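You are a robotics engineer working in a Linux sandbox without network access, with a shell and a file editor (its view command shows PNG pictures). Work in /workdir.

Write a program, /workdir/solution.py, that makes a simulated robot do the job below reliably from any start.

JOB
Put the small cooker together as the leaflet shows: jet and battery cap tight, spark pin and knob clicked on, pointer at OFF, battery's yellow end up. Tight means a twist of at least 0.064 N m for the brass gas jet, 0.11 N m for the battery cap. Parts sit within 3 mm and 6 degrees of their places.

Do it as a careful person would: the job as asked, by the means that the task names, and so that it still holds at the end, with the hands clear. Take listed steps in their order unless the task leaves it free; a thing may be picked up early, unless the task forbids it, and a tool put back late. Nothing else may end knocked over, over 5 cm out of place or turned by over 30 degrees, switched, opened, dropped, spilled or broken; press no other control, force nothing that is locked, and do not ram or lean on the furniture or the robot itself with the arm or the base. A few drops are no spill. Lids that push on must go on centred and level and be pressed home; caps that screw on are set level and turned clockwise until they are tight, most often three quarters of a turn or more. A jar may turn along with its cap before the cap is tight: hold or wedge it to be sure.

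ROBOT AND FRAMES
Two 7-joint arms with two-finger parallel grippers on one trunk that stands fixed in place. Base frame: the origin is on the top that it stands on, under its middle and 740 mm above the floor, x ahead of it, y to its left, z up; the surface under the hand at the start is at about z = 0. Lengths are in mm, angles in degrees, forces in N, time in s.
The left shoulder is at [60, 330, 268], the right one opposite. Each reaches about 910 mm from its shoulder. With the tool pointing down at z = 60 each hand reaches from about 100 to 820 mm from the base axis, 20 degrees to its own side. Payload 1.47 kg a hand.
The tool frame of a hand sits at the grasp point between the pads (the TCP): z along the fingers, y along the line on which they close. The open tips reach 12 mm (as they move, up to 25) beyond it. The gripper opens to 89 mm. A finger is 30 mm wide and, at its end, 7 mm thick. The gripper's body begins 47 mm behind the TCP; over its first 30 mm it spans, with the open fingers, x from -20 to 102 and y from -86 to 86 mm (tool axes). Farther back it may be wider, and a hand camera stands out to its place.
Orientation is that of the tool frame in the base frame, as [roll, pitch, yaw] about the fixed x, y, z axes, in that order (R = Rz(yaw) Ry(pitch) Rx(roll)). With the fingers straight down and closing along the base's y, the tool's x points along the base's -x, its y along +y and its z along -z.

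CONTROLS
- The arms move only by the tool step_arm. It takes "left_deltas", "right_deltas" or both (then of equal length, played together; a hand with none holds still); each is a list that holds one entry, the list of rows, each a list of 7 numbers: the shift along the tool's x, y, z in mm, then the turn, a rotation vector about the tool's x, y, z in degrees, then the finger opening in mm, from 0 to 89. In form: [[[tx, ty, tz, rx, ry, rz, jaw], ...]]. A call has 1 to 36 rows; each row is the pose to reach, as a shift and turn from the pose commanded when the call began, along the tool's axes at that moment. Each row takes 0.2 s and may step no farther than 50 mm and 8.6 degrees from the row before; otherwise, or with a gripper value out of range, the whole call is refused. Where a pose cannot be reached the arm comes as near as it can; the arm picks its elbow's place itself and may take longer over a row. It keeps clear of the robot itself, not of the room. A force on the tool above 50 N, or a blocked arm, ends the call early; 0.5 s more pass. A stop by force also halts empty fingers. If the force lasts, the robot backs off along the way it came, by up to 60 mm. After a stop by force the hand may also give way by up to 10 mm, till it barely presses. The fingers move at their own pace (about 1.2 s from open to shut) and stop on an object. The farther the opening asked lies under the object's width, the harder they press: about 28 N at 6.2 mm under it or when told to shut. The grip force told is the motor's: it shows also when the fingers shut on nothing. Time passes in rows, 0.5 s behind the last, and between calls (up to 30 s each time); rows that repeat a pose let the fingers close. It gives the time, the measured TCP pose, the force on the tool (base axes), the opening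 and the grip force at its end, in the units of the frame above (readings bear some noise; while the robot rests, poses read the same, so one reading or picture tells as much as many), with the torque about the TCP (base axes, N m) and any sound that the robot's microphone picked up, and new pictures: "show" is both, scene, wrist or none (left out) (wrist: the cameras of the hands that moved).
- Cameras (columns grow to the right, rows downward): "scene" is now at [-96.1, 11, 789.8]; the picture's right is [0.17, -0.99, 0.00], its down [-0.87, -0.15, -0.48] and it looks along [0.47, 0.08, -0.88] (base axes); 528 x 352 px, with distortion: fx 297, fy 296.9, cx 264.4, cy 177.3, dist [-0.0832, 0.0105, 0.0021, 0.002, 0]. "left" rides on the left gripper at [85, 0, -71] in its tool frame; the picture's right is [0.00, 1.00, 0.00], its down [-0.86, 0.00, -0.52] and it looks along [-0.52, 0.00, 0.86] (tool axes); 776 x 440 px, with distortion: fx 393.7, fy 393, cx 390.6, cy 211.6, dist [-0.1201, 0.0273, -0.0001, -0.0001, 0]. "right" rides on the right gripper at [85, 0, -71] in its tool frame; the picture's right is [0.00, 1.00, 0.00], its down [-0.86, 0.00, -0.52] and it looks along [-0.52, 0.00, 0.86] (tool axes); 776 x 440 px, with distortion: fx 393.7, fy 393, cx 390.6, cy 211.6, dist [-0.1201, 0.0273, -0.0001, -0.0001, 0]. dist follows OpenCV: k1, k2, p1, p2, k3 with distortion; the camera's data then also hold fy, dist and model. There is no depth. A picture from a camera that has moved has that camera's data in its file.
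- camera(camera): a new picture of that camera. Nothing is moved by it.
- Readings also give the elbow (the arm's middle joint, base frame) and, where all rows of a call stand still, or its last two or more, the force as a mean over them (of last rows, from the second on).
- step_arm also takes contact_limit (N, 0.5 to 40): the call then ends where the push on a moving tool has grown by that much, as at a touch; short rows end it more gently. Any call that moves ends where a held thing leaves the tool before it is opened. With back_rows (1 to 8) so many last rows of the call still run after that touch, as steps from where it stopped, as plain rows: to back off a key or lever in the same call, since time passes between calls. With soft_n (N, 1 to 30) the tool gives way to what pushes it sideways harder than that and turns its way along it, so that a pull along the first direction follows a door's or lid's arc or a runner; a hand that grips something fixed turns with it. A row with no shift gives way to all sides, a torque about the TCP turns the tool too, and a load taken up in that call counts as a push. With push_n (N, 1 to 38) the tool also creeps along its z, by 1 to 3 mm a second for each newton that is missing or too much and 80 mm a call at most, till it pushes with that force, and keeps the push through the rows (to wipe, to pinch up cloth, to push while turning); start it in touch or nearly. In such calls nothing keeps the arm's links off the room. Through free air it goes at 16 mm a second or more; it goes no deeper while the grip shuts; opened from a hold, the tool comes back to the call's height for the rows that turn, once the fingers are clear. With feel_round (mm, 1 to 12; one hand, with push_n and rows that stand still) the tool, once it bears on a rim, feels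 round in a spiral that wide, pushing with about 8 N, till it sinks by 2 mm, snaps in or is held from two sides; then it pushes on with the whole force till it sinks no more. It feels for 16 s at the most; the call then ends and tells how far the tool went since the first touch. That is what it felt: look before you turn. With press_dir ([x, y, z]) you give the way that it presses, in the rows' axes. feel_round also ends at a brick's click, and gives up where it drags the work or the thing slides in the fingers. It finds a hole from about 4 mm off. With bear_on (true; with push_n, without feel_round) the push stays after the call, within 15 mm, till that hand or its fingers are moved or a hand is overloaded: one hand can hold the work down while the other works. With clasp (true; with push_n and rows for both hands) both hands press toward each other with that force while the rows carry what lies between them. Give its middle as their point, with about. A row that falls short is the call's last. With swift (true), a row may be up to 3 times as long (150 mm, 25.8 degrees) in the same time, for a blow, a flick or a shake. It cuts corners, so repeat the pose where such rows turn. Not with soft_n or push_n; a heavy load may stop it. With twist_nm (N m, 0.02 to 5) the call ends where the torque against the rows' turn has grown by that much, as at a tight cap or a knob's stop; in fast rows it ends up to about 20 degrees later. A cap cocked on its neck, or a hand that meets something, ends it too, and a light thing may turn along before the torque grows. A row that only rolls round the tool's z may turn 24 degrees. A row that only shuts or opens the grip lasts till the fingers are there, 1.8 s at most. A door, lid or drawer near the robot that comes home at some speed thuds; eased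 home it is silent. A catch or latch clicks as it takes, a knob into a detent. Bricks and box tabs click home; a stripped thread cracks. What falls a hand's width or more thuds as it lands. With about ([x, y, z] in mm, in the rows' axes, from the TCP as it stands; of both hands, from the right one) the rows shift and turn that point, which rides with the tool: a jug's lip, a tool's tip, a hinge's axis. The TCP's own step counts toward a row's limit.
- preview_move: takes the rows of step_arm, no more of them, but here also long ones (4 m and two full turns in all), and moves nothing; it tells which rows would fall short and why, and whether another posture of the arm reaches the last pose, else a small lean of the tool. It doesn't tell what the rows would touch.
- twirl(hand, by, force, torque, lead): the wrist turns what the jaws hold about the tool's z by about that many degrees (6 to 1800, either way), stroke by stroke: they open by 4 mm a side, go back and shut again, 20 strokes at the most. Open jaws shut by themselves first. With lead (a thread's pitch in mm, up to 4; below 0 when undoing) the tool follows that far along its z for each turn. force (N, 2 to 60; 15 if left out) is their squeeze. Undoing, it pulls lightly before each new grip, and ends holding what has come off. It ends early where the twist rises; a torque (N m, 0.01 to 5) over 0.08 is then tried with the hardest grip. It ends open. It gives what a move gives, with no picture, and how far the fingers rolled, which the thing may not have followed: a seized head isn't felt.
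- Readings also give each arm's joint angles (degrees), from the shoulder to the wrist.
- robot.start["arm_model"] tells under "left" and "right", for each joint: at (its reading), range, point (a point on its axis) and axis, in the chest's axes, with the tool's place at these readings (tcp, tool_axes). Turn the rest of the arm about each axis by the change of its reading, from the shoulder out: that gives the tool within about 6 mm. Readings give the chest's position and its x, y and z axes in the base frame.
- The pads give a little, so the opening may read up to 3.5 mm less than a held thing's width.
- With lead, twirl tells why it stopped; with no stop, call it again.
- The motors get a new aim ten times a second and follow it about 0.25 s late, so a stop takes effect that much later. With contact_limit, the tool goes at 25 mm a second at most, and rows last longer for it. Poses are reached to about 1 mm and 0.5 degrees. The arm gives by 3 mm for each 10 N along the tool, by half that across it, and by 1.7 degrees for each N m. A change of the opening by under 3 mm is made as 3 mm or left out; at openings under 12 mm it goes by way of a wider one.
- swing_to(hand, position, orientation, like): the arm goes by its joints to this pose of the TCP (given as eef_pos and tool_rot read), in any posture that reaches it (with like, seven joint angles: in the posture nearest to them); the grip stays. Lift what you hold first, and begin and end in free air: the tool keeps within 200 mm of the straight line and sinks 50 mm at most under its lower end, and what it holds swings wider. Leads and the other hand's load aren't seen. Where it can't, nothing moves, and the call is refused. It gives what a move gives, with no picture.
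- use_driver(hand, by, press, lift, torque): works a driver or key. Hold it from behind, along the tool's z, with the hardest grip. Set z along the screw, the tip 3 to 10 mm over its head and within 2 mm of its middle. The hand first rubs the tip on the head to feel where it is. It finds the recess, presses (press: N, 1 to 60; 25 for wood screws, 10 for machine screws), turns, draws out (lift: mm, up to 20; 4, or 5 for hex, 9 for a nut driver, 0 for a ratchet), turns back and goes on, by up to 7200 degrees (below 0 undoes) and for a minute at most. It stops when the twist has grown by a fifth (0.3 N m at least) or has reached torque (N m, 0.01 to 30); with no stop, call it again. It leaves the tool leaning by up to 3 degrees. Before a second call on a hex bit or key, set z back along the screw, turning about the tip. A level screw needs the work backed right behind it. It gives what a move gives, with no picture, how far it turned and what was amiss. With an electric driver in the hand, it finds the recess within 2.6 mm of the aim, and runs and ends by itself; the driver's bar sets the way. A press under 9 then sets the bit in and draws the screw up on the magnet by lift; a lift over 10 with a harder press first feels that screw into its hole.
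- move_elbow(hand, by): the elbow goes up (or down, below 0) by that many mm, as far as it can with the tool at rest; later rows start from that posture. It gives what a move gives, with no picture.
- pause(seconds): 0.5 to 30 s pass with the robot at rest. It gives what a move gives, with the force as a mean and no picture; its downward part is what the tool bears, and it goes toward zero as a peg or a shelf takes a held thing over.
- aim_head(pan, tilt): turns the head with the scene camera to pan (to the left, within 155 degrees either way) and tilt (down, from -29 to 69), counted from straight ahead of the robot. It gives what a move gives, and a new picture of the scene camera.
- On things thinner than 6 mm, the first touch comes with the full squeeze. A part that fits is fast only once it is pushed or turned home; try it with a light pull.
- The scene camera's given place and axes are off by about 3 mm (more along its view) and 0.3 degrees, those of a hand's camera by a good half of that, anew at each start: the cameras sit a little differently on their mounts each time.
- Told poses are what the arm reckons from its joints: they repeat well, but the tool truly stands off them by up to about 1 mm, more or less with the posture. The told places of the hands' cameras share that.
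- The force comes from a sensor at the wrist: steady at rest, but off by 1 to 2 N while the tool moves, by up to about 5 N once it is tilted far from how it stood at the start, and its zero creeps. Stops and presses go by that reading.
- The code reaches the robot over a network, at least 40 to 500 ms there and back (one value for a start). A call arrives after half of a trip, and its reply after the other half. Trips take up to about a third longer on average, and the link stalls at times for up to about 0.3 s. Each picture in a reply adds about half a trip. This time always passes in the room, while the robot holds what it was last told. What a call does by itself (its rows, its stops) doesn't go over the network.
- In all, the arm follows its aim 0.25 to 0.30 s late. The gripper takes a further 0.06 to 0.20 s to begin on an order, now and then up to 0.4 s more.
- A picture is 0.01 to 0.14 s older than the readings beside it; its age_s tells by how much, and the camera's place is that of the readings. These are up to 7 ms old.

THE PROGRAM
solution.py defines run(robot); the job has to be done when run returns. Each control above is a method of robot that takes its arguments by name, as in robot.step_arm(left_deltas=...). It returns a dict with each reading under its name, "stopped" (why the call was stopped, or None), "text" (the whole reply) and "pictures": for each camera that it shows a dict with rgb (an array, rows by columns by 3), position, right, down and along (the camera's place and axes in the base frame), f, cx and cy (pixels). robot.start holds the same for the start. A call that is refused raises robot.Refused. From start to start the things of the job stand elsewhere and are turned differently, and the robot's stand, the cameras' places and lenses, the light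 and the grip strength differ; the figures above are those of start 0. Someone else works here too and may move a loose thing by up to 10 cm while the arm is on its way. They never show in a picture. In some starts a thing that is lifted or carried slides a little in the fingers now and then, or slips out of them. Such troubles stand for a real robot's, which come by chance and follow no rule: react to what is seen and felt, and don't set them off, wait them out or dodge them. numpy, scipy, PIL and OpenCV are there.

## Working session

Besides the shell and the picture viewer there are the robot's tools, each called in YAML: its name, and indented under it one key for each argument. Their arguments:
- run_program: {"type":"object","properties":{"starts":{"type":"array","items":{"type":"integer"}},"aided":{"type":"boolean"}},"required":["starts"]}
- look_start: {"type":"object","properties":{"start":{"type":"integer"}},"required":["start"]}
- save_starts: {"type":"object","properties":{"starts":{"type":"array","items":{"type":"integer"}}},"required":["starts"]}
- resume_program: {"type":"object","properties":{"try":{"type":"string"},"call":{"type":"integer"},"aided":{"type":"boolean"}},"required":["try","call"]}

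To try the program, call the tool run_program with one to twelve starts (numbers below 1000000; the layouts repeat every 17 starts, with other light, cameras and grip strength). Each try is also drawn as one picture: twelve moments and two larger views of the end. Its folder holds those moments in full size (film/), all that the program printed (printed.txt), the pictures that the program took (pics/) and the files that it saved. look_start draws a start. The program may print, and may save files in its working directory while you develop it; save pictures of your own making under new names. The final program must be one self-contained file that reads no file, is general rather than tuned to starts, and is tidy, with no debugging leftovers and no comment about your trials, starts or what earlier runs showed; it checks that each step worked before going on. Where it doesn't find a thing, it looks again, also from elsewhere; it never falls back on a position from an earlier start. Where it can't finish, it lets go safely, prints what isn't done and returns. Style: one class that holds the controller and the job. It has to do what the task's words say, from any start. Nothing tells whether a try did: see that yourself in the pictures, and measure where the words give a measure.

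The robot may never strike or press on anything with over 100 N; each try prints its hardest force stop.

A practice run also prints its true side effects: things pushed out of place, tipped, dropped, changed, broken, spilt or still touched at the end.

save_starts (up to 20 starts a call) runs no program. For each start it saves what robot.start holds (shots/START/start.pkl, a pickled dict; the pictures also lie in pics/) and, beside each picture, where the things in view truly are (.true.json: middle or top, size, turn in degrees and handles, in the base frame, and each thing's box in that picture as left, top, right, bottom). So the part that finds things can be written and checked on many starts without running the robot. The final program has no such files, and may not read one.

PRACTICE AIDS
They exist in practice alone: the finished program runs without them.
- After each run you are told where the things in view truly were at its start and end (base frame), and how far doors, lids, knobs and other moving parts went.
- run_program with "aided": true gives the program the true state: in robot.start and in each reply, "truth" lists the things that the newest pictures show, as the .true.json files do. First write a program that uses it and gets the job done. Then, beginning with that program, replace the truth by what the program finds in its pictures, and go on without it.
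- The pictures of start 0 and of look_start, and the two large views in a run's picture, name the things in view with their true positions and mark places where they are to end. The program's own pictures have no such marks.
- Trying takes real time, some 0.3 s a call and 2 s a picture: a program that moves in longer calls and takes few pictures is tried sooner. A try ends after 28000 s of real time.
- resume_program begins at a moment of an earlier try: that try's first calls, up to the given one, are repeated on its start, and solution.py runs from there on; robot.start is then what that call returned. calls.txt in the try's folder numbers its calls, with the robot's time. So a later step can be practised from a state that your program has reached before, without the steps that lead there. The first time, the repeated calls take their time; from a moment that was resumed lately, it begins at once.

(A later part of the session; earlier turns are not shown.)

```bash
cd /workdir/dev; cat p_job.py
```

```text
    # ------------------------------------------------------------ finding things

    def look(self, hand):
        picture = self.robot.camera(camera=hand)['pictures'][hand]
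        return make_view(picture, hand, self.pose(hand), self.mounts[hand], self.state[hand + '_width'])

    def look_from(self, hand, tools):
        """The view from the handiest of some poses, in a list that is empty if the hand gets to none."""
        self.make_room(hand, [tool[1, 3] for tool in tools])
        if not self.visit(hand, tools):
            return []
        self.move(hand, jaw=OPEN, rest=1)
        return [self.look(hand)]

    def look_down(self, viewpoints):
        """Views straight down from the points that a camera gets to."""
        views = []
        for x, y, z in viewpoints:
            hand, y = HANDS[int(y < 0)], max(y, self.wall + 100)
            tools = [pose_of([x, y, z], turn(2, yaw) @ DOWNWARD) @ inv(self.mounts[hand])
                     for yaw in (0, 25, -25, 90, -90, 180)]
            views += self.look_from(hand, tools[:3]) or self.look_from(hand, tools[3:])
        return views

    def look_at(self, spot):
        """Close views of a spot from two sides, a quarter turn apart."""
        hand, views = HANDS[int(spot[1] < 0)], []
        for yaws in ((45, 225), (135, 315)):
            tools = [pose_of(at_height(spot - back * heading(yaw), 180), upright(yaw))
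                     for back in (35, 100) for yaw in yaws]
            views += self.look_from(hand, tools[:2]) or self.look_from(hand, tools[2:])
        return views

    def around(self, *names):
        """The placed shapes of all things but these."""
        return [(self.shapes[name], T) for name, T in self.places.items() if name not in names] + self.fixtures

    def spots(self, name, about):
        """The spots at which a thing may stand, on the table, in a tray or on the deck: all, or those about a point."""
        low, high = (-30, self.wall), (self.front - 25, self.left_end)
        if about is not None:
            low, high = np.maximum(low, about[:2] - 130), np.minimum(high, about[:2] + 130)
        spots = grid(low, high, self.shapes[name].core.step)
        for foot, radius in [(np.array([-20, 0, 0]), 55)] + [(arm.shoulder, 92) for arm in self.arms.values()]:
            spots = spots[norm((spots - foot)[:, :2]) > radius]
        return self.on_floor(name, spots)

    def on_floor(self, name, spots):
        """Spots at the heights of what a thing stands on there, be that its seat once a hand has been at it."""
        spots = spots * [1, 1, 0]
        for under, middle, half, height in FLOORS if name in STEPS else ():
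            if under in self.places:
                spots[np.all(np.abs(carry(inv(self.places[under]), spots)[:, :2] - middle) < half, axis=1), 2] = height
        if name in self.handled and 'body' in self.places:
            spots[norm((spots - self.seat(name)[:3, 3])[:, :2]) < 8, 2] = STEPS[name].resting
        return spots

    def grounded(self, name):
        """A thing's place, set onto the floor if it stands level and about that high; and how sure its height is."""
        T = self.places[name]
        gap = self.on_floor(name, T[None, :3, 3])[0, 2] - T[2, 3]
        return (raised(T, gap), 0.2) if tilt_of(T) < 1 and abs(gap) < 3 or name == 'body' else (T, 0.7)

    def believable(self, name, rate, T, views):
        """Whether a rating is good enough, and no thing that looks alike suits the place better."""
        lead = rate - LEAST_RATING[name]
        rivals = [rival for kin in LOOKALIKES if name in kin for rival in kin
                  if rival != name and rival not in self.done]
        return lead > 0 and not any(
            other - LEAST_RATING[rival] > lead for rival in rivals
            for other, _ in search(SHAPES[rival], views, T[:3, 3] + NEARBY, 1.5, self.around(name, rival), 1))

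    def note(self, name, T):
        """Keeps a thing's place; a round part counts as turned like its seat."""
        if name in STEPS and not self.shapes[name].period and 'body' in self.places:
            T = T @ spun(bearing(self.seat(name)[:, 0]) - bearing(T[:, 0]))
        self.places[name], self.hints[name] = T, [(0.35, T[:3, 3])]

    def recognise(self, names, views, about=None):
        """Searches views for things, of which those that a hand has been at may have fallen over.

        A doubtful find of a part is only kept as a hint, unless the views were taken to settle that very one."""
        views = [SimpleNamespace(**vars(view)) for view in views]
        for s, T in self.around():
            wipe(views, s, T)
        for name in [name for name in names if name not in self.places and views]:
            forms = [SHAPES[name], *FALLEN[name]] if name in FALLEN.keys() & self.handled else [self.shapes[name]]
            spots = self.spots(name, about)
            found = [(rate - 0.06 * (s is not forms[0]), s, T) for s in forms if len(spots)
                     for rate, T in search(s, views, spots, s.core.step, self.around())]
            for rate, s, T in sorted(found, key=lambda f: -f[0]):
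                aimed = about is not None and len(views) > 1 and norm((T[:3, 3] - about)[:2]) < 30
                if (aimed or rate > SURE_RATING or name not in STEPS) and self.believable(name, rate, T, views):
                    self.shapes[name] = s
                    self.note(name, T)
                    wipe(views, s, T)
                    break
                if rate > 0.2:
                    self.hints[name].append((rate, T[:3, 3]))

    def seek(self, name):
        """Looks for a thing: where there are hints of it, trays first; again all over the table; then from closer."""
        closer = [point for point in CLOSE_LOOKS if self.wall - 60 < point[1] < self.left_end]
        for viewpoints in [[], SURVEY] + [closer[k:k + 4] for k in range(0, len(closer), 4)]:
            self.recognise([each for each in SHAPES if each not in self.done], self.look_down(viewpoints))
            for _ in range(3):
                if name not in self.places and self.hints[name]:
                    _, spot = max(self.hints[name], key=lambda hint: hint[0] + 0.12 * (hint[1][2] > 2))
                    self.recognise([name], self.look_at(spot), spot)
                    self.hints[name] = [hint for hint in self.hints[name]
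                                        if name in self.places or norm((hint[1] - spot)[:2]) > 30]
            if name in self.places:
                return
        raise RuntimeError('the %s is not to be found' % name)

    def follow(self, name, views):
        """Fits a thing anew to close views; tells whether it is still about where it was, else searches them for it."""
        s, others, (was, rise) = self.shapes[name], self.around(name), self.grounded(name)
        T = refine(s, was, views, others, 2.5, rise)
        found = [(rating(s, T, views, others) + 0.05, T)]
        if name != 'body':
            found += search(s, views, was[:3, 3] + NEARBY, 1.5, others, 1)
        rate, T = max(found, key=lambda f: f[0])
        if self.believable(name, rate, T, views):
            self.note(name, T)
            return True
        del self.places[name]
        self.recognise([name], views[-1:], was[:3, 3])
        return False

    def calibrate(self, hand):
        """Finds how a camera sits on its hand, from views of the well all around."""
        for _ in range(3):
            self.seek('body')
            s, body, views = SHAPES['body'], self.grounded('body')[0], []
            self.make_room(hand, body[1, 3])
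            for height, rolls in ((150, (-135, -45, 45, 135)), (260, (120, 0, -120))):
                above = [pose_of(at_height(body[:3, 3], height), upright(yaw)) for yaw in range(0, 360, 45)]
                _, q = min((self.stance(hand, [tool]) for tool in above), key=lambda way: way[0])
                for roll in rolls if q is not None else ():
                    if self.clearance(hand, np.r_[q[:6], roll]) > 0 and self.travel(hand, np.r_[q[:6], roll]):
                        self.move(hand, jaw=OPEN, rest=1)
                        views.append(self.look(hand))
            if len(views) > 3:
                body, shift = fit(s, body, views, [5, 5, 0.2, 0.2, 0.2, 2],
                                  reaches=(12, 8, 6, 4, 2.5, 1.5, 1.5), mount=(2.5, 0.25))
                for view in views:
                    view.camera = view.camera @ shift
                if rating(s, body, views) > 0.5:
                    self.mounts[hand] = self.mounts[hand] @ shift
                    self.note('body', pose_of(at_height(body[:3, 3], 0), turn(2, bearing(body[:, 0]))))
                    return
            del self.places['body']
        raise RuntimeError('the %s camera gives no steady view of the body' % hand)

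    def survey(self):
        """Calibrates the cameras and finds the things, the ends of the table and the room ahead."""
        views = self.look_down(SURVEY)
        self.recognise(['body'], views)
        for hand in reversed(HANDS):
            self.calibrate(hand)
        for view in views:
            view.camera = view.tool @ self.mounts[view.hand]
        self.recognise(TRAYS, views)
        x, y, _ = np.vstack([carry(T, s.points) for s, T in self.around()]).T
        if all(tray in self.places for tray in TRAYS):
            self.front = x.max() + 20
            self.wall = table_end(views, np.arange(min(y.min() - 30, -420), -1000, -2))
            self.left_end = table_end(views, np.arange(max(y.max() + 30, 450), 1000, 2))
        self.recognise(list(SHAPES), views)
        for name in STEPS:
            self.seek(name)
        self.fixtures = [(s, self.grounded(name)[0]) for name, s in HOLDERS.items()]

    # ------------------------------------------------------------ planning a step

    def seat(self, name):
        return self.places['body'] @ STEPS[name].seat

    def lies(self, name):
        return self.shapes[name] is not SHAPES[name]

    def width(self, name, hold):
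        """How wide a part is between fingers that hold it so: across it or, if it lies, from end to end."""
        return SHAPES[name].height if self.lies(name) and abs(hold[1, 0]) > 0.7 else STEPS[name].width

    def crowding(self, name, tool, hold, margin):
        """Cost of how near the hand comes to other things at a pose."""
        width, cost = self.width(name, hold), 0
        for s, T in self.around(name):
            if norm((carry(T, s.middle) - tool[:3, 3] + 140 * tool[:3, 2])[:2]) < s.radius + 150:
                gap = hand_gap(tool, width, width + STEPS[name].play, carry(T, s.points))
                cost += 8 * max(0, 6 - gap) ** 2 + UNFIT * (gap < margin)
        return cost

    def ways(self, hand, name, places, hold, margin=-0.5, coming=None):
        """(cost, posture above) pairs with which a hand comes down on places of a part that it holds so."""
        found = []
        for tool in places @ inv(hold):
            cost = self.crowding(name, tool, hold, margin)
            if cost < UNFIT:
                strain, q = self.stance(hand, [above(tool, hold), tool], coming)
                if strain < UNFIT:
                    found.append((cost + strain, q))
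        return found

    def plan(self, name, holds, goals, margin):
        """The hand, hold and ways down that suit best for taking a part and putting it to one of some goals."""
        best = UNFIT, None
        for extra, hold in holds:
            for hand in HANDS if extra < best[0] else ():
                takes = self.ways(hand, name, turns(self.places[name], self.shapes[name].period), hold, margin)
                puts = self.ways(hand, name, goals, hold) if takes else []
                if puts:
                    costs, ends = (np.array(column) for column in zip(*puts))
                    takes = [(cost + extra + np.min(costs + change(q, ends)) + change(self.joints(hand), q) / 3, q)
                             for cost, q in takes]
                    best = min(best, (min(cost for cost, _ in takes), (hand, hold, takes)), key=lambda b: b[0])
        return best[1]

    def next_move(self, name, margin):
        """A plan that takes a part to its seat, or else a plan and places for standing it up or moving it aside."""
        s, step = self.shapes[name], STEPS[name]
        if self.lies(name):
            edge = self.places['body'] @ DECK_EDGE @ inv(s.part)
            plan, aside, holds = self.plan(name, s.holds, edge, margin), edge, s.holds + s.other_holds
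        else:
            seats = turns(self.seat(name), step.period)
            plan, aside, holds = self.plan(name, step.holds, seats, margin), None, step.holds
        if plan is None:
            aside = turns(self.free_place(name), 0)
            plan = self.plan(name, holds, aside, margin)
        return plan, aside

    def free_place(self, name):
        """A place with room around it and handy for both hands: on a tray or, for a part that stands, the deck."""
        spots = self.on_floor(name, grid((240, -300), (420, 300), 20))
        spots = spots[np.isin(spots[:, 2], [TRAY_FLOOR] if self.lies(name) else [TRAY_FLOOR, DECK])]
        points = np.vstack([carry(T, s.points) for s, T in self.around(name)])
        room = np.array([norm((points[points[:, 2] > spot[2] - 8] - spot)[:, :2]).min() for spot in spots])
        return pose_of(spots[np.argmax(np.minimum(room - SHAPES[name].radius, 35) - 0.05 * np.abs(spots[:, 1]))])

    def nearest_tool(self, hand, places, hold):
        """The hand's pose for that one of a part's places which it is above."""
        return min(places @ inv(hold),
                   key=lambda tool: np.abs((above(tool, hold) - self.aim[hand]) * [60, 60, 60, 1]).sum())

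    # ------------------------------------------------------------ taking a part

    def holds(self, hand):
        return abs(self.state[hand + '_width'] - self.held_width) < 3

    def withdraw(self, hand, jaw=None):
        """Opens the fingers and rises to a height at which the hand can travel."""
        if jaw is not None:
            self.move(hand, jaw=jaw, rest=1)
        tool = self.aim[hand] = self.pose(hand)
        if tool[2, 3] < 175:
            self.move(hand, drawn_back(tool, 20), step=10)
            self.move(hand, drawn_back(tool, max(40, 190 - tool[2, 3])), rest=1)

    def grip(self, hand, name, hold, margin):
        """Comes down on a part from above it, looking on the way, and grips it; gives its pose in the tool frame."""
        s, views, self.held_width = self.shapes[name], [], self.width(name, hold)
        opening = self.held_width + STEPS[name].play
        self.move(hand, jaw=max(opening, 50), rest=1)
        for stage in range(3):
            views.append(self.look(hand))
            if not self.follow(name, views):
                return None
            tool = self.nearest_tool(hand, turns(self.places[name], s.period), hold)
            if self.crowding(name, tool, hold, margin - 0.7) >= UNFIT:
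                return None
< truncated lines 274-296 >
...p.vstack([carry(P, each.points) for each, P in self.around(name)])
        yaws = bearing(T[:, 0]) + np.array([90, -90]) if lies else range(0, 360, 15)
        yaw = max(yaws, key=lambda yaw: norm((points - T[:3, 3] - 25 * heading(yaw))[:, :2]).min())
        top = T[:3, 3] + 0.55 * (not lies) * s.radius * heading(yaw) + [0, 0, s.height + tip_reach(0)]
        tools = [pose_of(top, upright(yaw + roll)) for roll in (90, -90, 45, -45, 135, -135)]
        self.make_room(hand, T[1, 3])
        if self.go(hand, [self.stance(hand, [raised(tool, 130), tool], self.joints(hand)) for tool in tools]):
            tool = pose_of(top, self.aim[hand][:3, :3])
            self.settle(hand, raised(tool, 50), jaw=0)
            self.move(hand, raised(tool, -3), step=3, contact_limit=3)
            if abs(self.pose(hand)[2, 3] - top[2]) < 4:
                self.move(hand, pose_of(25 * heading(yaw)) @ self.aim[hand], step=3, push_n=3)
                self.note(name, pose_of(25 * heading(yaw)) @ T)
            self.withdraw(hand)

    # ------------------------------------------------------------ putting a part in

    def in_hand(self, name, held, view):
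        """A held part's pose in the tool frame as a view shows it; from then on it hides what lies behind it."""
        T = in_fingers(SHAPES[name], held, view)
        view.covers.append((SHAPES[name], T))
        return inv(view.tool) @ T

    def seen_seat(self, name, views):
        """A part's seat, from close views of what takes it."""
        step, body = STEPS[name], self.places['body']
        others = [(DECK_SHAPE, body)] + [(SHAPES[part], body @ T) for part, T in self.done.items() if part != step.base]
        s, T = (SOCKETS[step.base], body) if step.base in SOCKETS else (SHAPES[step.base], body @ self.done[step.base])
        T = refine(s, T, views, others, 2, rise=0.3)
        return pose_of(at_height(T[:3, 3], 0), body[:3, :3]) @ step.seat

    def line_up(self, hand, name, held):
        """Carries a part over its seat; gives its pose in the tool frame and the tool's pose with the part at home."""
        step, views = STEPS[name], []
        self.make_room(hand, self.seat(name)[1, 3])
        seats = turns(self.seat(name), step.period)
        if not self.go(hand, self.ways(hand, name, seats, held, coming=self.joints(hand))):
            return held, None
        self.move(hand, rest=1)
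        for over_rim, pace in ((24, 15), (4, 4)):
            if not self.holds(hand):
                return held, None
            views.append(self.look(hand))
            held = self.in_hand(name, held, views[-1])
            if not self.follow('body', views):
                return held, None
            aimed = SLANT_ERROR @ held if step.base in SOCKETS else held
            tool = self.nearest_tool(hand, turns(self.seen_seat(name, views), step.period), aimed)
            if not self.settle(hand, raised(tool, step.rim - step.seated + over_rim), step=pace, contact_limit=8):
                return held, None
        return held, tool

    def enter(self, hand, name, held, tool, zero):
        """Lowers a part until it has found its way, trying closely around where it meets something."""
        step, touch = STEPS[name], 4.5 if name == 'pot stand' else 2.5
        for shift in FEEL_PATTERN:
            there = pose_of(shift) @ tool
            if norm(shift):
                self.lift(hand, 2.5, step=2.5)
                self.settle(hand, raised(there, self.pose(hand)[2, 3] - there[2, 3]))
            self.lift(hand, there[2, 3] - 3 - self.pose(hand)[2, 3], step=1.5, contact_limit=touch)
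            if self.holds(hand) and (self.pose(hand) @ held)[2, 3] > step.entered:
                self.push(hand, 4, zero)
            if not self.holds(hand):
                return False
            if (self.pose(hand) @ held)[2, 3] < step.entered:
                return True
        return False

    def click_on(self, hand, step, zero):
        """Presses a part home, until it withstands a light pull."""
        for force in (step.click, step.click + 8):
            self.push(hand, force, zero, rows=12)
            home = self.aim[hand]
            for _ in range(5):
                self.lift(hand, 1.1, rest=2)
                fast = self.support(hand) < zero - 3
                if fast or self.pose(hand)[2, 3] > home[2, 3] + 1.5:
                    break
            self.move(hand, home, step=1, rest=1)
            if fast:
                return True
        return False

    def screw_on(self, hand, step, held):
        """Turns a part clockwise until the wrist feels the twist that makes it tight."""
        part = self.pose(hand) @ held
        middle = at_height(part[:3, 3], part[2, 3] + step.holds[0][1][2, 3])
        centred = pose_of(middle, upright(bearing(-self.aim[hand][:, 0])))
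        if norm(held[:2, 3]) > 1.2 or tilt_of(self.aim[hand]) < 177.5:
            self.move(hand, jaw=step.width + step.play, rest=1)
            self.settle(hand, centred, step=3, spin=3)
        for _ in range(6):
            free = self.call('twirl', hand=hand, by=360, lead=step.lead, torque=0.8 * step.twist, force=22)
            self.aim[hand], self.jaw[hand] = self.pose(hand), self.state[hand + '_width']
            if free:
                continue
            self.move(hand, rest=2)
            zero = self.twist(hand)
            self.move(hand, jaw=0, rest=2)
            for _ in range(20):
                self.move(hand, self.aim[hand] @ spun(2), rest=2)
                if self.twist(hand) - zero > step.twist:
                    return True
            self.move(hand, jaw=step.width + step.play, rest=1)
            self.move(hand, self.aim[hand] @ spun(-40))
        return False

    def bed_down(self, hand, name, held):
        """Brings a loose part that has found its way to the middle of its place and to the bottom."""
        off = (self.seat(name) - self.pose(hand) @ held)[:3, 3]
        if norm(off[:2]) > 1 or off[2] < -1:
            self.lift(hand, 0.8)
            self.move(hand, pose_of(off - [0, 0, 2.5]) @ self.aim[hand], step=1, contact_limit=3)

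    def lower(self, hand):
        """Lowers what a hand holds, if anything, straight down until it stands."""
        if self.jaw[hand] == 0 and self.holds(hand):
            self.lift(hand, -self.pose(hand)[2, 3], step=5, contact_limit=4)

    def set_down(self, hand, name, held, places):
        """Carries a part to one of some places and lowers it until it stands."""
        self.lift(hand, max(0, CARRY - (self.pose(hand) @ held)[2, 3]), step=10)
        self.make_room(hand, [place[1, 3] for place in places])
        if self.go(hand, self.ways(hand, name, places, held, coming=self.joints(hand))) and self.holds(hand):
            tool = self.nearest_tool(hand, places, held)
            self.move(hand, raised(tool, 50))
            self.move(hand, raised(tool, -8), step=3, contact_limit=3)
        else:
            self.lower(hand)

    def take_up(self, hand, name, held):
        """Lifts a gripped part off its place; tells whether the fingers still have it."""
        top = above(self.aim[hand], held)
        self.lift(hand, 16, step=4, contact_limit=10)
        if self.holds(hand):
            self.move(hand, top, step=20)
        return self.holds(hand)

    def leave(self, hand, name, held):
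        """Notes the spot under the fingers as the one at which a part is to be looked for."""
        T = self.pose(hand) @ held
        if self.lies(name) and tilt_of(T) > 45:
            self.shapes[name], T = SHAPES[name], pose_of((T @ self.shapes[name].part)[:3, 3])
        self.note(name, pose_of(self.on_floor(name, T[None, :3, 3])[0], turn(2, bearing(T[:, 0]))))

    def hand_over(self, hand, name, held):
        """Passes an upturned part to the other hand, face to face; gives the hand that has it then, and its hold."""
        other, hold = other_hand(hand), STEPS[name].holds[0][1]
        facing = pose_of(MEETING, turn(0, 90 * np.sign(self.arms[hand].shoulder[1])))
        self.make_room(hand, MEETING[1])
        if not self.visit(hand, [facing @ spun(roll) for roll in range(0, 360, 45)]) or not self.holds(hand):
            return hand, held
        part = self.pose(hand) @ held @ self.shapes[name].part
        tools, back = [part @ spun(roll) @ inv(hold) for roll in (90, -90)], pose_of([0, 0, -110])
        if self.go(other, [self.stance(other, [tool @ back, tool], self.joints(other)) for tool in tools]):
            tool = min(tools, key=lambda tool: np.abs(tool @ back - self.aim[other]).sum())
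            self.move(other, jaw=self.held_width + 16, rest=1)
            if self.settle(other, tool, step=5, contact_limit=5):
                self.move(other, jaw=0, rest=2)
            if self.holds(other):
                hand, other, held, self.shapes[name] = other, hand, hold, SHAPES[name]
            self.move(other, jaw=self.held_width + 16, rest=1)
            self.move(other, self.aim[other] @ back, step=15)
        return hand, held

    def put_aside(self, hand, name, held, places):
        """Brings a gripped part to where it is handier, which may stand it up; gives the hand that has it then."""
        if self.take_up(hand, name, held):
            if self.lies(name) and tilt_of(self.shapes[name].part) > 170:
                hand, held = self.hand_over(hand, name, held)
            self.set_down(hand, name, held, places)
        self.leave(hand, name, held)
        return hand

    def put_in(self, hand, name, held, taken):
        """Brings a gripped part to its seat and makes it fast; tells whether that felt right."""
        step, zero = STEPS[name], self.support(hand)
        entered = (step.click or step.lead) and norm((taken - self.seat(name))[:3, 3]) < step.entered - step.seated
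        if not entered:
            self.take_up(hand, name, held)
        for _ in range(3):
            if not self.holds(hand) or 'body' not in self.places:
                break
            if not entered:
                held, tool = self.line_up(hand, name, held)
                zero = self.support(hand)
                entered = tool is not None and self.enter(hand, name, held, tool, zero)
            if entered and (not step.click or self.click_on(hand, step, zero)):
                self.note(name, self.pose(hand) @ held)
                if step.lead:
                    return self.screw_on(hand, step, held)
                if not step.click:
                    self.bed_down(hand, name, held)
                return True
            entered = False
            self.lift(hand, max(0, CARRY - (self.pose(hand) @ held)[2, 3]), step=10)
        if self.holds(hand):
            self.set_down(hand, name, held, turns(taken, SHAPES[name].period))
        self.leave(hand, name, held)
        return False

    def at_home(self, name, views):
        """A part's pose in the body's frame if views show it in its place, give or take their error; else None."""
        s, seat, others = SHAPES[name], self.seat(name), self.around(name)
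        fits = [refine(s, seat @ spun(yaw), views, others, 2, 0.7) for yaw in (s.yaws if name == 'jet' else [0])]
        rate, T = max(((rating(s, T, views, others), T) for T in fits), key=lambda f: f[0])
        leaning = refine(s, T, views, others, 3, rise=3, tilt=6)
        askew = tilt_of(leaning) > 4 and rating(s, leaning, views, others) > rate + 0.1
        off = inv(seat) @ T
        turned = name in ('knob', 'pot stand') and abs(bearing(off[:, 0])) > 4.5
        if askew or turned or rate < LEAST_RATING[name] - 0.17 or norm(off[:2, 3]) > 3.7 or abs(off[2, 3]) > 2.3:
            return None
        return STEPS[name].seat @ pose_of(at_height(off[:3, 3], 0), off[:3, :3])

    def count_in(self, name, T):
        """From now on a part belongs to the body."""
        body, piece = self.shapes['body'], placed_piece(SHAPES[name], T)
        del self.places[name]
        self.done[name], self.shapes['body'] = T, shape(piece, placed_piece(body, np.eye(4)), period=360)
        if name != 'drip ring':
            self.shapes['body'].core = body.core

    def checks_out(self, name, views):
        """Counts a part in if views show it in its place; tells whether they do."""
        T = self.at_home(name, views) if views else None
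        if T is not None:
            self.count_in(name, T)
        return T is not None

    def assemble(self, name):
        """One step of the leaflet, tried until the part is seen to be in its place and felt to be fast there."""
        step, margin, fast, self.barred, until = STEPS[name], 0.8, False, [], self.state['t'] + STEP_TIME
        for _ in range(12):
            if self.state['t'] > until:
                break
            self.seek('body')
            self.seek(name)
            seat = self.seat(name)[:3, 3]
            at_seat = norm(self.places[name][:3, 3] - seat) < 8
            if at_seat and fast and self.checks_out(name, self.look_at(seat)):
                return
            plan, aside = self.next_move(name, margin - 1.3 * at_seat)
            if plan is None:
                if margin < 0.8:
                    self.shove(name)
                margin, self.barred = 0.3, []
                del self.places[name]
                continue
            hand, hold, ways = plan
            opening = self.width(name, hold) + step.play
            self.make_room(hand, [self.places[name][1, 3], seat[1]])
            self.handled.add(name)
            held = self.grip(hand, name, hold, margin - 1.3 * at_seat) if self.go(hand, ways) else None
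            if held is None:
                margin += 1.5 * bool(self.state['stopped'])
                self.withdraw(hand, opening)
                continue
            taken, fast = self.places.pop(name), False
            if aside is not None:
                self.withdraw(self.put_aside(hand, name, held, aside), opening)
                continue
            fast = self.put_in(hand, name, held, taken)
            self.withdraw(hand, opening)
            self.move(hand, jaw=OPEN, rest=1)
            views = [self.look(hand)]
            if fast and self.checks_out(name, views):
                return
            self.follow(name, views)
        raise RuntimeError('the %s would not go into its place' % name)

    def work(self):
        """The whole job; it ends with both hands empty and clear of the cooker."""
        try:
            self.survey()
            for name in STEPS:
                self.assemble(name)
        except (RuntimeError, ValueError, self.robot.Refused) as trouble:
            print('Stopped: %s. Not done: %s.' % (trouble, ', '.join(name for name in STEPS if name not in self.done)))
        for hand in HANDS:
            if self.jaw[hand] == 0:
                self.lower(hand)
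                self.withdraw(hand, self.held_width + 9)
        for hand in HANDS:
            self.withdraw(hand)
            self.move(hand, jaw=OPEN)
            self.park(hand)


def run(robot):
    Cooker(robot).work()
```

```bash
cd /workdir/dev; sed -n 270,300p p_job.py; cat p_head.py; cat p_motion.py
```

```text
                return None
            tool = self.nearest_tool(hand, turns(self.places[name], s.period), hold)
            if self.crowding(name, tool, hold, margin - 0.7) >= UNFIT:
                return None
            if stage == 0:
                clear = max(62, self.places[name][2, 3] + s.height + 12) - (tool[2, 3] - tip_reach(self.held_width))
                arrived = self.settle(hand, tool @ pose_of([0, 0, -clear]), jaw=opening)
            elif stage == 1:
                across = tool @ pose_of([0, 0, -clear])
                arrived = norm((across - self.aim[hand])[:3, 3]) < 2 or self.move(hand, across)
                arrived = arrived and self.settle(hand, tool, step=5, contact_limit=6)
            else:
                arrived = norm((tool - self.pose(hand))[:2, 3]) < 1.2
                arrived = arrived or self.settle(hand, tool, step=2, contact_limit=6)
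            if not arrived:
                return None
        x, _, z = (inv(self.pose(hand)) @ tool)[:3, 3]
        self.move(hand, jaw=0, rest=2)
        return pose_of([x, 0, z]) @ hold if self.holds(hand) else None

    def shove(self, name):
        """Draws a flat part out of a corner with the shut finger tips, or rolls a fallen one out."""
        s, T, lies = self.shapes[name], self.places[name], self.lies(name)
        if not lies and s.height > s.radius / 2:
            return
        hand = HANDS[int(T[1, 3] < 0)]
        points = np.vstack([carry(P, each.points) for each, P in self.around(name)])
        yaws = bearing(T[:, 0]) + np.array([90, -90]) if lies else range(0, 360, 15)
        yaw = max(yaws, key=lambda yaw: norm((points - T[:3, 3] - 25 * heading(yaw))[:, :2]).min())
        top = T[:3, 3] + 0.55 * (not lies) * s.radius * heading(yaw) + [0, 0, s.height + tip_reach(0)]
        tools = [pose_of(top, upright(yaw + roll)) for roll in (90, -90, 45, -45, 135, -135)]
"""Puts the small cooker together in the order of its leaflet.

The hand cameras find each thing by fitting its shape to their pictures. Each part is gripped, lined up over its seat
by sight and lowered by feel, then clicked on or screwed tight if it needs that, and looked at before the next step.
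Lengths are in mm, angles in degrees, forces in N and torques in N m.
"""
from itertools import combinations
from types import SimpleNamespace

import cv2
import numpy as np
from numpy.linalg import inv
from scipy.sparse.csgraph import dijkstra
from scipy.spatial.transform import Rotation

HANDS = ('left', 'right')
OPEN = 89.0
UNFIT = 5000
# Seconds after which no new try at a step is begun.
STEP_TIME = 700
COLUMN_RADIUS, SHOULDER_RADIUS, ELBOW_RADIUS, OTHER_ARM_RADIUS = 62, 80, 117, 178
# Balls (x, y, z, radius) in the tool frame that hold the gripper and its camera.
HAND_HULL = np.array([[0, 0, -70, 54], [0, 50, -60, 40], [0, -50, -60, 40], [85, 0, -71, 24]], float)
# Way stations of an arm: distance and inward bearing from its shoulder, height, and the flip of its wrist.
STATIONS = ((300, 5, 240, 0), (430, 20, 240, 0), (210, 5, 210, 1), (210, 5, 210, -1))
JOINT_ROOM = np.array([45, 20, 30, 12, 12, 15, 20])
JOINT_WEIGHT = np.array([4, 4, 4, 15, 6, 6, 4])

GREY, BRASS, RED, BLACK, BLUE, MIRROR = range(6)
CANVAS = (900, 510)

# Heights of a tray's floor, of the cooker's deck, and of a part's foot while it is carried.
TRAY_FLOOR, DECK, CARRY = 4, 70, 140
# Where a camera looks straight down from: first all over the table, then closer for what is still missing.
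SURVEY = [(x, y, 420) for y, row in ((480, (220, 400)), (190, (400, 230)), (-380, (230, 400)), (-90, (400, 230)))
          for x in row]
CLOSE_LOOKS = [(x, y, 290) for y in range(-560, 700, 190) for x in (250, 420)]
DOWNWARD = np.array([[0, 1, 0], [1, 0, 0], [0, 0, -1]], float)


class Cooker:
    """The controller of both arms, and the job."""

    def __init__(self, robot):
        self.robot, self.state = robot, robot.start
        self.arms = {hand: arm_model(robot.start, hand) for hand in HANDS}
        self.aim = {hand: self.pose(hand) for hand in HANDS}
        self.jaw = dict.fromkeys(HANDS, OPEN)
        self.mounts = {hand: inv(self.pose(hand)) @ told_camera(robot.start['pictures'][hand]) for hand in HANDS}
        # Until the table has been seen, a wall is taken to stand close on the right and the leaflet close ahead.
        self.wall, self.left_end, self.front = min(-480, self.pose('right')[1, 3] - 90), 800, 480
        # The parts that are in count to the body's shape; done holds their poses in its frame.
        self.shapes, self.places, self.done, self.hints = dict(SHAPES), {}, {}, {name: [] for name in SHAPES}
        self.fixtures, self.barred, self.handled, self.held_width = [], [], set(), OPEN

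    # ------------------------------------------------------------ readings and plain moves

    def call(self, control, **arguments):
        """Runs a control and keeps its readings; tells whether it ran to its end."""
        self.state = getattr(self.robot, control)(**arguments)
        return not self.state['stopped']

    def pose(self, hand):
        axes = Rotation.from_euler('xyz', self.state[hand + '_tool_rot'], degrees=True)
        return pose_of(self.state[hand + '_eef_pos'], axes.as_matrix())

    def joints(self, hand):
        return np.array(self.state[hand + '_joint angles'], float)

    def support(self, hand):
        """The upward force on a tool."""
        return (self.state.get(hand + '_mean force') or self.state[hand + '_force'])[2]

    def twist(self, hand):
        """The torque on a tool against a clockwise turn."""
        return self.state[hand + '_ft_torque'][2]

    def move(self, hand, goal=None, jaw=None, step=30.0, spin=8.0, rest=0, **options):
        """A straight move of the tool; tells whether it ran to its end."""
        goal = self.aim[hand] if goal is None else goal
        if jaw is not None:
            self.jaw[hand] = float(np.clip(jaw, 0, OPEN))
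        way = inv(self.aim[hand]) @ goal
        way = np.r_[way[:3, 3], Rotation.from_matrix(way[:3, :3]).as_rotvec(degrees=True)]
        count = int(np.clip(np.ceil(max(norm(way[:3]) / step, norm(way[3:]) / spin)), 1, 36 - rest))
        rows = [[*map(float, way * min(k / count, 1)), self.jaw[hand]] for k in range(1, count + rest + 1)]
        whole = self.call('step_arm', **{hand + '_deltas': [rows]}, **options)
        whole = whole and 'push_n' not in options
        if whole and norm((self.pose(hand) - goal)[:3, 3]) > 12:
            self.barred.append((hand, goal, flip_of(self.joints(hand))))
            whole = False
        self.aim[hand] = goal if whole else self.pose(hand)
        return whole

    def lift(self, hand, by, **options):
        return self.move(hand, raised(self.aim[hand], by), **options)

    def settle(self, hand, goal, **options):
        """Moves to a pose and takes out what the arm misses it by, if that is more than its joints stick."""
        whole = self.move(hand, goal, rest=1, **options)
        miss = (goal - self.pose(hand))[:3, 3]
        if whole and (norm(miss[:2]) > 0.9 or abs(miss[2]) > 1.2):
            self.aim[hand] = pose_of(-0.8 * miss) @ goal
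            whole = self.move(hand, goal, rest=1)
        return whole

    def ease(self, hand, zero):
        """Rises until the tool barely presses; zero is its force in free air."""
        for _ in range(5):
            if self.support(hand) < zero + 1.5:
                break
            self.lift(hand, min(6, (self.support(hand) - zero) / 2.8), step=3, rest=2)
        self.aim[hand] = self.pose(hand)

    def push(self, hand, force, zero, rows=5):
        """Presses along the tool, then eases off."""
        self.move(hand, rest=rows, push_n=force)
        self.ease(hand, zero)

    # ------------------------------------------------------------ postures and travel

    def clearance(self, hand, q):
        """How far postures keep from the table, the side wall, the leaflet, and the arms' columns and shoulders."""
        arm = self.arms[hand]
        p, R, elbow, wrist = forward(arm, q)
        hull, size = p[..., None, :] + np.einsum('...ij,kj->...ki', R, HAND_HULL[:, :3]), HAND_HULL[:, 3]

        def room(points):
            x, y, z = np.moveaxis(points, -1, 0)
            return np.min([z, y - self.wall, np.maximum(self.front + 0.3 * z - x, z - 290)], axis=0)

        gaps = [room(hull), norm(hull - arm.shoulder) - SHOULDER_RADIUS]
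        gaps += [norm((hull - each.shoulder)[..., :2]) - COLUMN_RADIUS for each in self.arms.values()]
        for owner, each in self.arms.items():
            swing = (q if owner == hand else self.joints(owner))[..., 0] * each.sign[0]
            gaps += [norm(hull - (each.shoulder + 50 * heading(swing + side))[..., None, :]) - 68 for side in (90, -90)]
        beside = elbow[..., 1] - ELBOW_RADIUS - self.wall
        return np.min([(np.min(gaps, axis=0) - size).min(-1), room(wrist - [0, 0, 40]) - 70, 1.6 * beside, 15 * beside,
                       norm((p - arm.shoulder * [1, -1, 1])[..., :2]) - OTHER_ARM_RADIUS], axis=0)

    def strain(self, hand, q):
        """Cost of postures: an upright elbow, an unflipped wrist, its own side and room at the joints are best."""
        arm = self.arms[hand]
        p, R, elbow, _ = forward(arm, q)
        out, lean = unit((p - arm.shoulder)[..., :2]), elbow - arm.shoulder
        sideways = np.abs(lean[..., 0] * out[..., 1] - lean[..., 1] * out[..., 0])
        room = np.minimum(q - arm.limits[:, 0], arm.limits[:, 1] - q)
        across = -p[..., 1] * np.sign(arm.shoulder[1])
        gap = self.clearance(hand, q)
        unfit = gap < 0
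        for _, tool, flip in (bar for bar in self.barred if bar[0] == hand):
            alike = (np.sum(R * tool[:3, :3], axis=(-2, -1)) > 2.97) & (flip_of(q) == flip)
            unfit |= alike & (norm((p - tool[:3, 3])[..., :2]) < 25)
        return (sideways + 90 * np.abs(flip_of(q)) + 5 * np.maximum(0, 450 - elbow[..., 2])
                + 2 * np.maximum(0, np.abs(q[..., 2]) - 80) + np.maximum(0, JOINT_ROOM - room) @ JOINT_WEIGHT
                + np.maximum(0, across - 50) + 3 * np.maximum(0, across - 220)
                + 0.7 * np.maximum(0, 32 - gap) ** 2 + UNFIT * unfit)

    def bar(self, hand, q):
        """Keeps an arm from trying again for a posture that it could not get to."""
        self.barred.append((hand, pose_of(*forward(self.arms[hand], q)[:2]), flip_of(q)))

    def stance(self, hand, poses, coming=None):
        """Cost and first posture of the best way through poses that lie close together."""
        total, first = 0, None
        for tool in reversed(poses):
            q = postures(self.arms[hand], tool)
            if not len(q):
                return np.inf, None
            cost = self.strain(hand, q)
            cost = np.where(cost < UNFIT, cost / len(poses), cost)
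            q, cost = q[np.argsort(cost)[:70]], np.sort(cost)[:70]
            if first is not None:
                jump = np.maximum(0, np.abs(q[:, None] - first[None]) - [45, 45, 45, 45, 15, 45, 12])
                cost = cost + np.min(total + 5 * jump.sum(-1), axis=1)
            total, first = cost, q
        if coming is not None:
            total = total + change(coming, first)
        return total.min(), first[total.argmin()]

    def stations(self, hand, rolls):
        """Clear postures ahead of an arm, through which it keeps off the wall or flips its wrist."""
        arm, found = self.arms[hand], []
        for radius, inward, height, flip in STATIONS:
            q = postures(arm, pose_of(at_height(arm.shoulder + radius * heading(inward * arm.sign[0]), height),
                                      upright(90)))
            q = q[flip_of(q) == flip]
            found += [np.r_[q[self.strain(hand, q).argmin(), :6], roll] for roll in rolls]
        return [q for q in found if self.clearance(hand, q) > 0]

    def leg_cost(self, hand, a, b):
        """Cost of a straight way in joint space; infinite where it is far from clear."""
        q = np.linspace(a, b, 15)
        p, R, _, _ = forward(self.arms[hand], q)
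        low = (p[:, None] + np.einsum('nij,kj->nki', R, HAND_HULL[:, :3]))[..., 2] - HAND_HULL[:, 3]
        low = np.minimum(low.min(axis=1), p[:, 2] - 25)
        gap = self.clearance(hand, q)
        tight, sag = min(gap[0], gap[-1], 10) - gap.min(), min(low[0], low[-1], 170) - low.min()
        if tight > 25 or flip_of(a) != flip_of(b) and (sag > 12 or p[:, 0].max() > 560 or np.ptp(p[:, 1]) > 220):
            return np.inf
        return np.abs(b - a).max() + 40 + 25 * max(0, tight) + 2 * max(0, sag)

    def hop(self, hand, a, b, depth=0):
        """Swings along a straight way in joint space, in pieces that keep close to their chords and do not sag."""
        arm, q = self.arms[hand], np.linspace(a, b, 21)
        p, R, _, _ = forward(arm, q)
        tilt, middle = np.degrees(np.arccos(np.clip(-R[:, 2, 2], -1, 1))), q[10]
        sag = min(p[0, 2], p[-1, 2], 220) - p[:, 2]
        if depth > 4:
            return False
        if tilt.max() > max(tilt[0], tilt[-1]) + 15:
            middle = q[tilt.argmax()]
        elif sag.max() > 10:
            k = sag.argmax()
            higher = np.vstack([postures(arm, pose_of(p[k] + [0, 0, sag[k] + 10], R[k])), q[k] + 1000])
            middle = higher[np.abs(higher - q[k]).max(1).argmin()]
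            if np.abs(middle - q[k]).max() > 40:
                return False
        elif norm(p - np.linspace(p[0], p[-1], 21)).max() < 150:
            try:
                angles = Rotation.from_matrix(R[-1]).as_euler('xyz', degrees=True)
                whole = self.call('swing_to', hand=hand, position=p[-1].tolist(),
                                  orientation=angles.tolist(), like=b.tolist())
                self.aim[hand] = pose_of(p[-1], R[-1]) if whole else self.pose(hand)
                return whole
            except self.robot.Refused:
                if np.abs(b - a).max() < 20:
                    return False
        return self.hop(hand, a, middle, depth + 1) and self.hop(hand, middle, b, depth + 1)

    def travel(self, hand, goal):
        """Takes an arm to a posture, directly or by way of its stations, unless it would find no way back."""
        if all(self.leg_cost(hand, goal, q) > 600 for q in self.stations(hand, goal[6:])):
            return False
        for directly in (True, False):
            here = self.joints(hand)
            if np.abs(goal - here).max() < 1:
                return True
            stops = [here, goal] + self.stations(hand, np.linspace(here[6], goal[6], 3))
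            costs = np.full((len(stops), len(stops)), np.inf)
            for i, j in list(combinations(range(len(stops)), 2))[not directly:]:
                costs[i, j] = self.leg_cost(hand, stops[i], stops[j])
            at, onward = 0, dijkstra(costs, directed=False, indices=1, return_predecessors=True)[1]
            while onward[at] >= 0 and self.hop(hand, stops[at], stops[onward[at]]):
                at = onward[at]
            if onward[at] < 0 or self.state['stopped']:
                return at == 1
        return False

    def go(self, hand, ways):
        """Takes an arm to the cheapest that it can of some (cost, posture) pairs."""
        tried = len(self.barred)
        for cost, q in sorted(ways, key=lambda way: way[0]):
            if cost < UNFIT and self.strain(hand, q) < UNFIT and len(self.barred) < tried + 4:
                if self.travel(hand, q):
                    return True
                if self.state['stopped']:
                    break
                self.bar(hand, q)
        return False

    def visit(self, hand, poses):
        """Takes a hand to the handiest of some poses in free air."""
        return self.go(hand, [self.stance(hand, [tool], self.joints(hand)) for tool in poses])

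    def park(self, hand, clear_of=0):
        """Raises a hand on its own side, away from the y at which the other one works."""
        side = np.sign(self.arms[hand].shoulder[1])
        y = max(self.wall + 105, side * max(380, np.max(side * np.array(clear_of)) + 300))
        here = self.pose(hand)[:3, 3]
        if here[2] < 250 or side * (y - here[1]) > 30:
            self.visit(hand, [pose_of([x, y, 300], upright(yaw)) for x in (300, 360) for yaw in range(0, 360, 45)])

    def make_room(self, hand, ys):
        self.park(other_hand(hand), ys)
```

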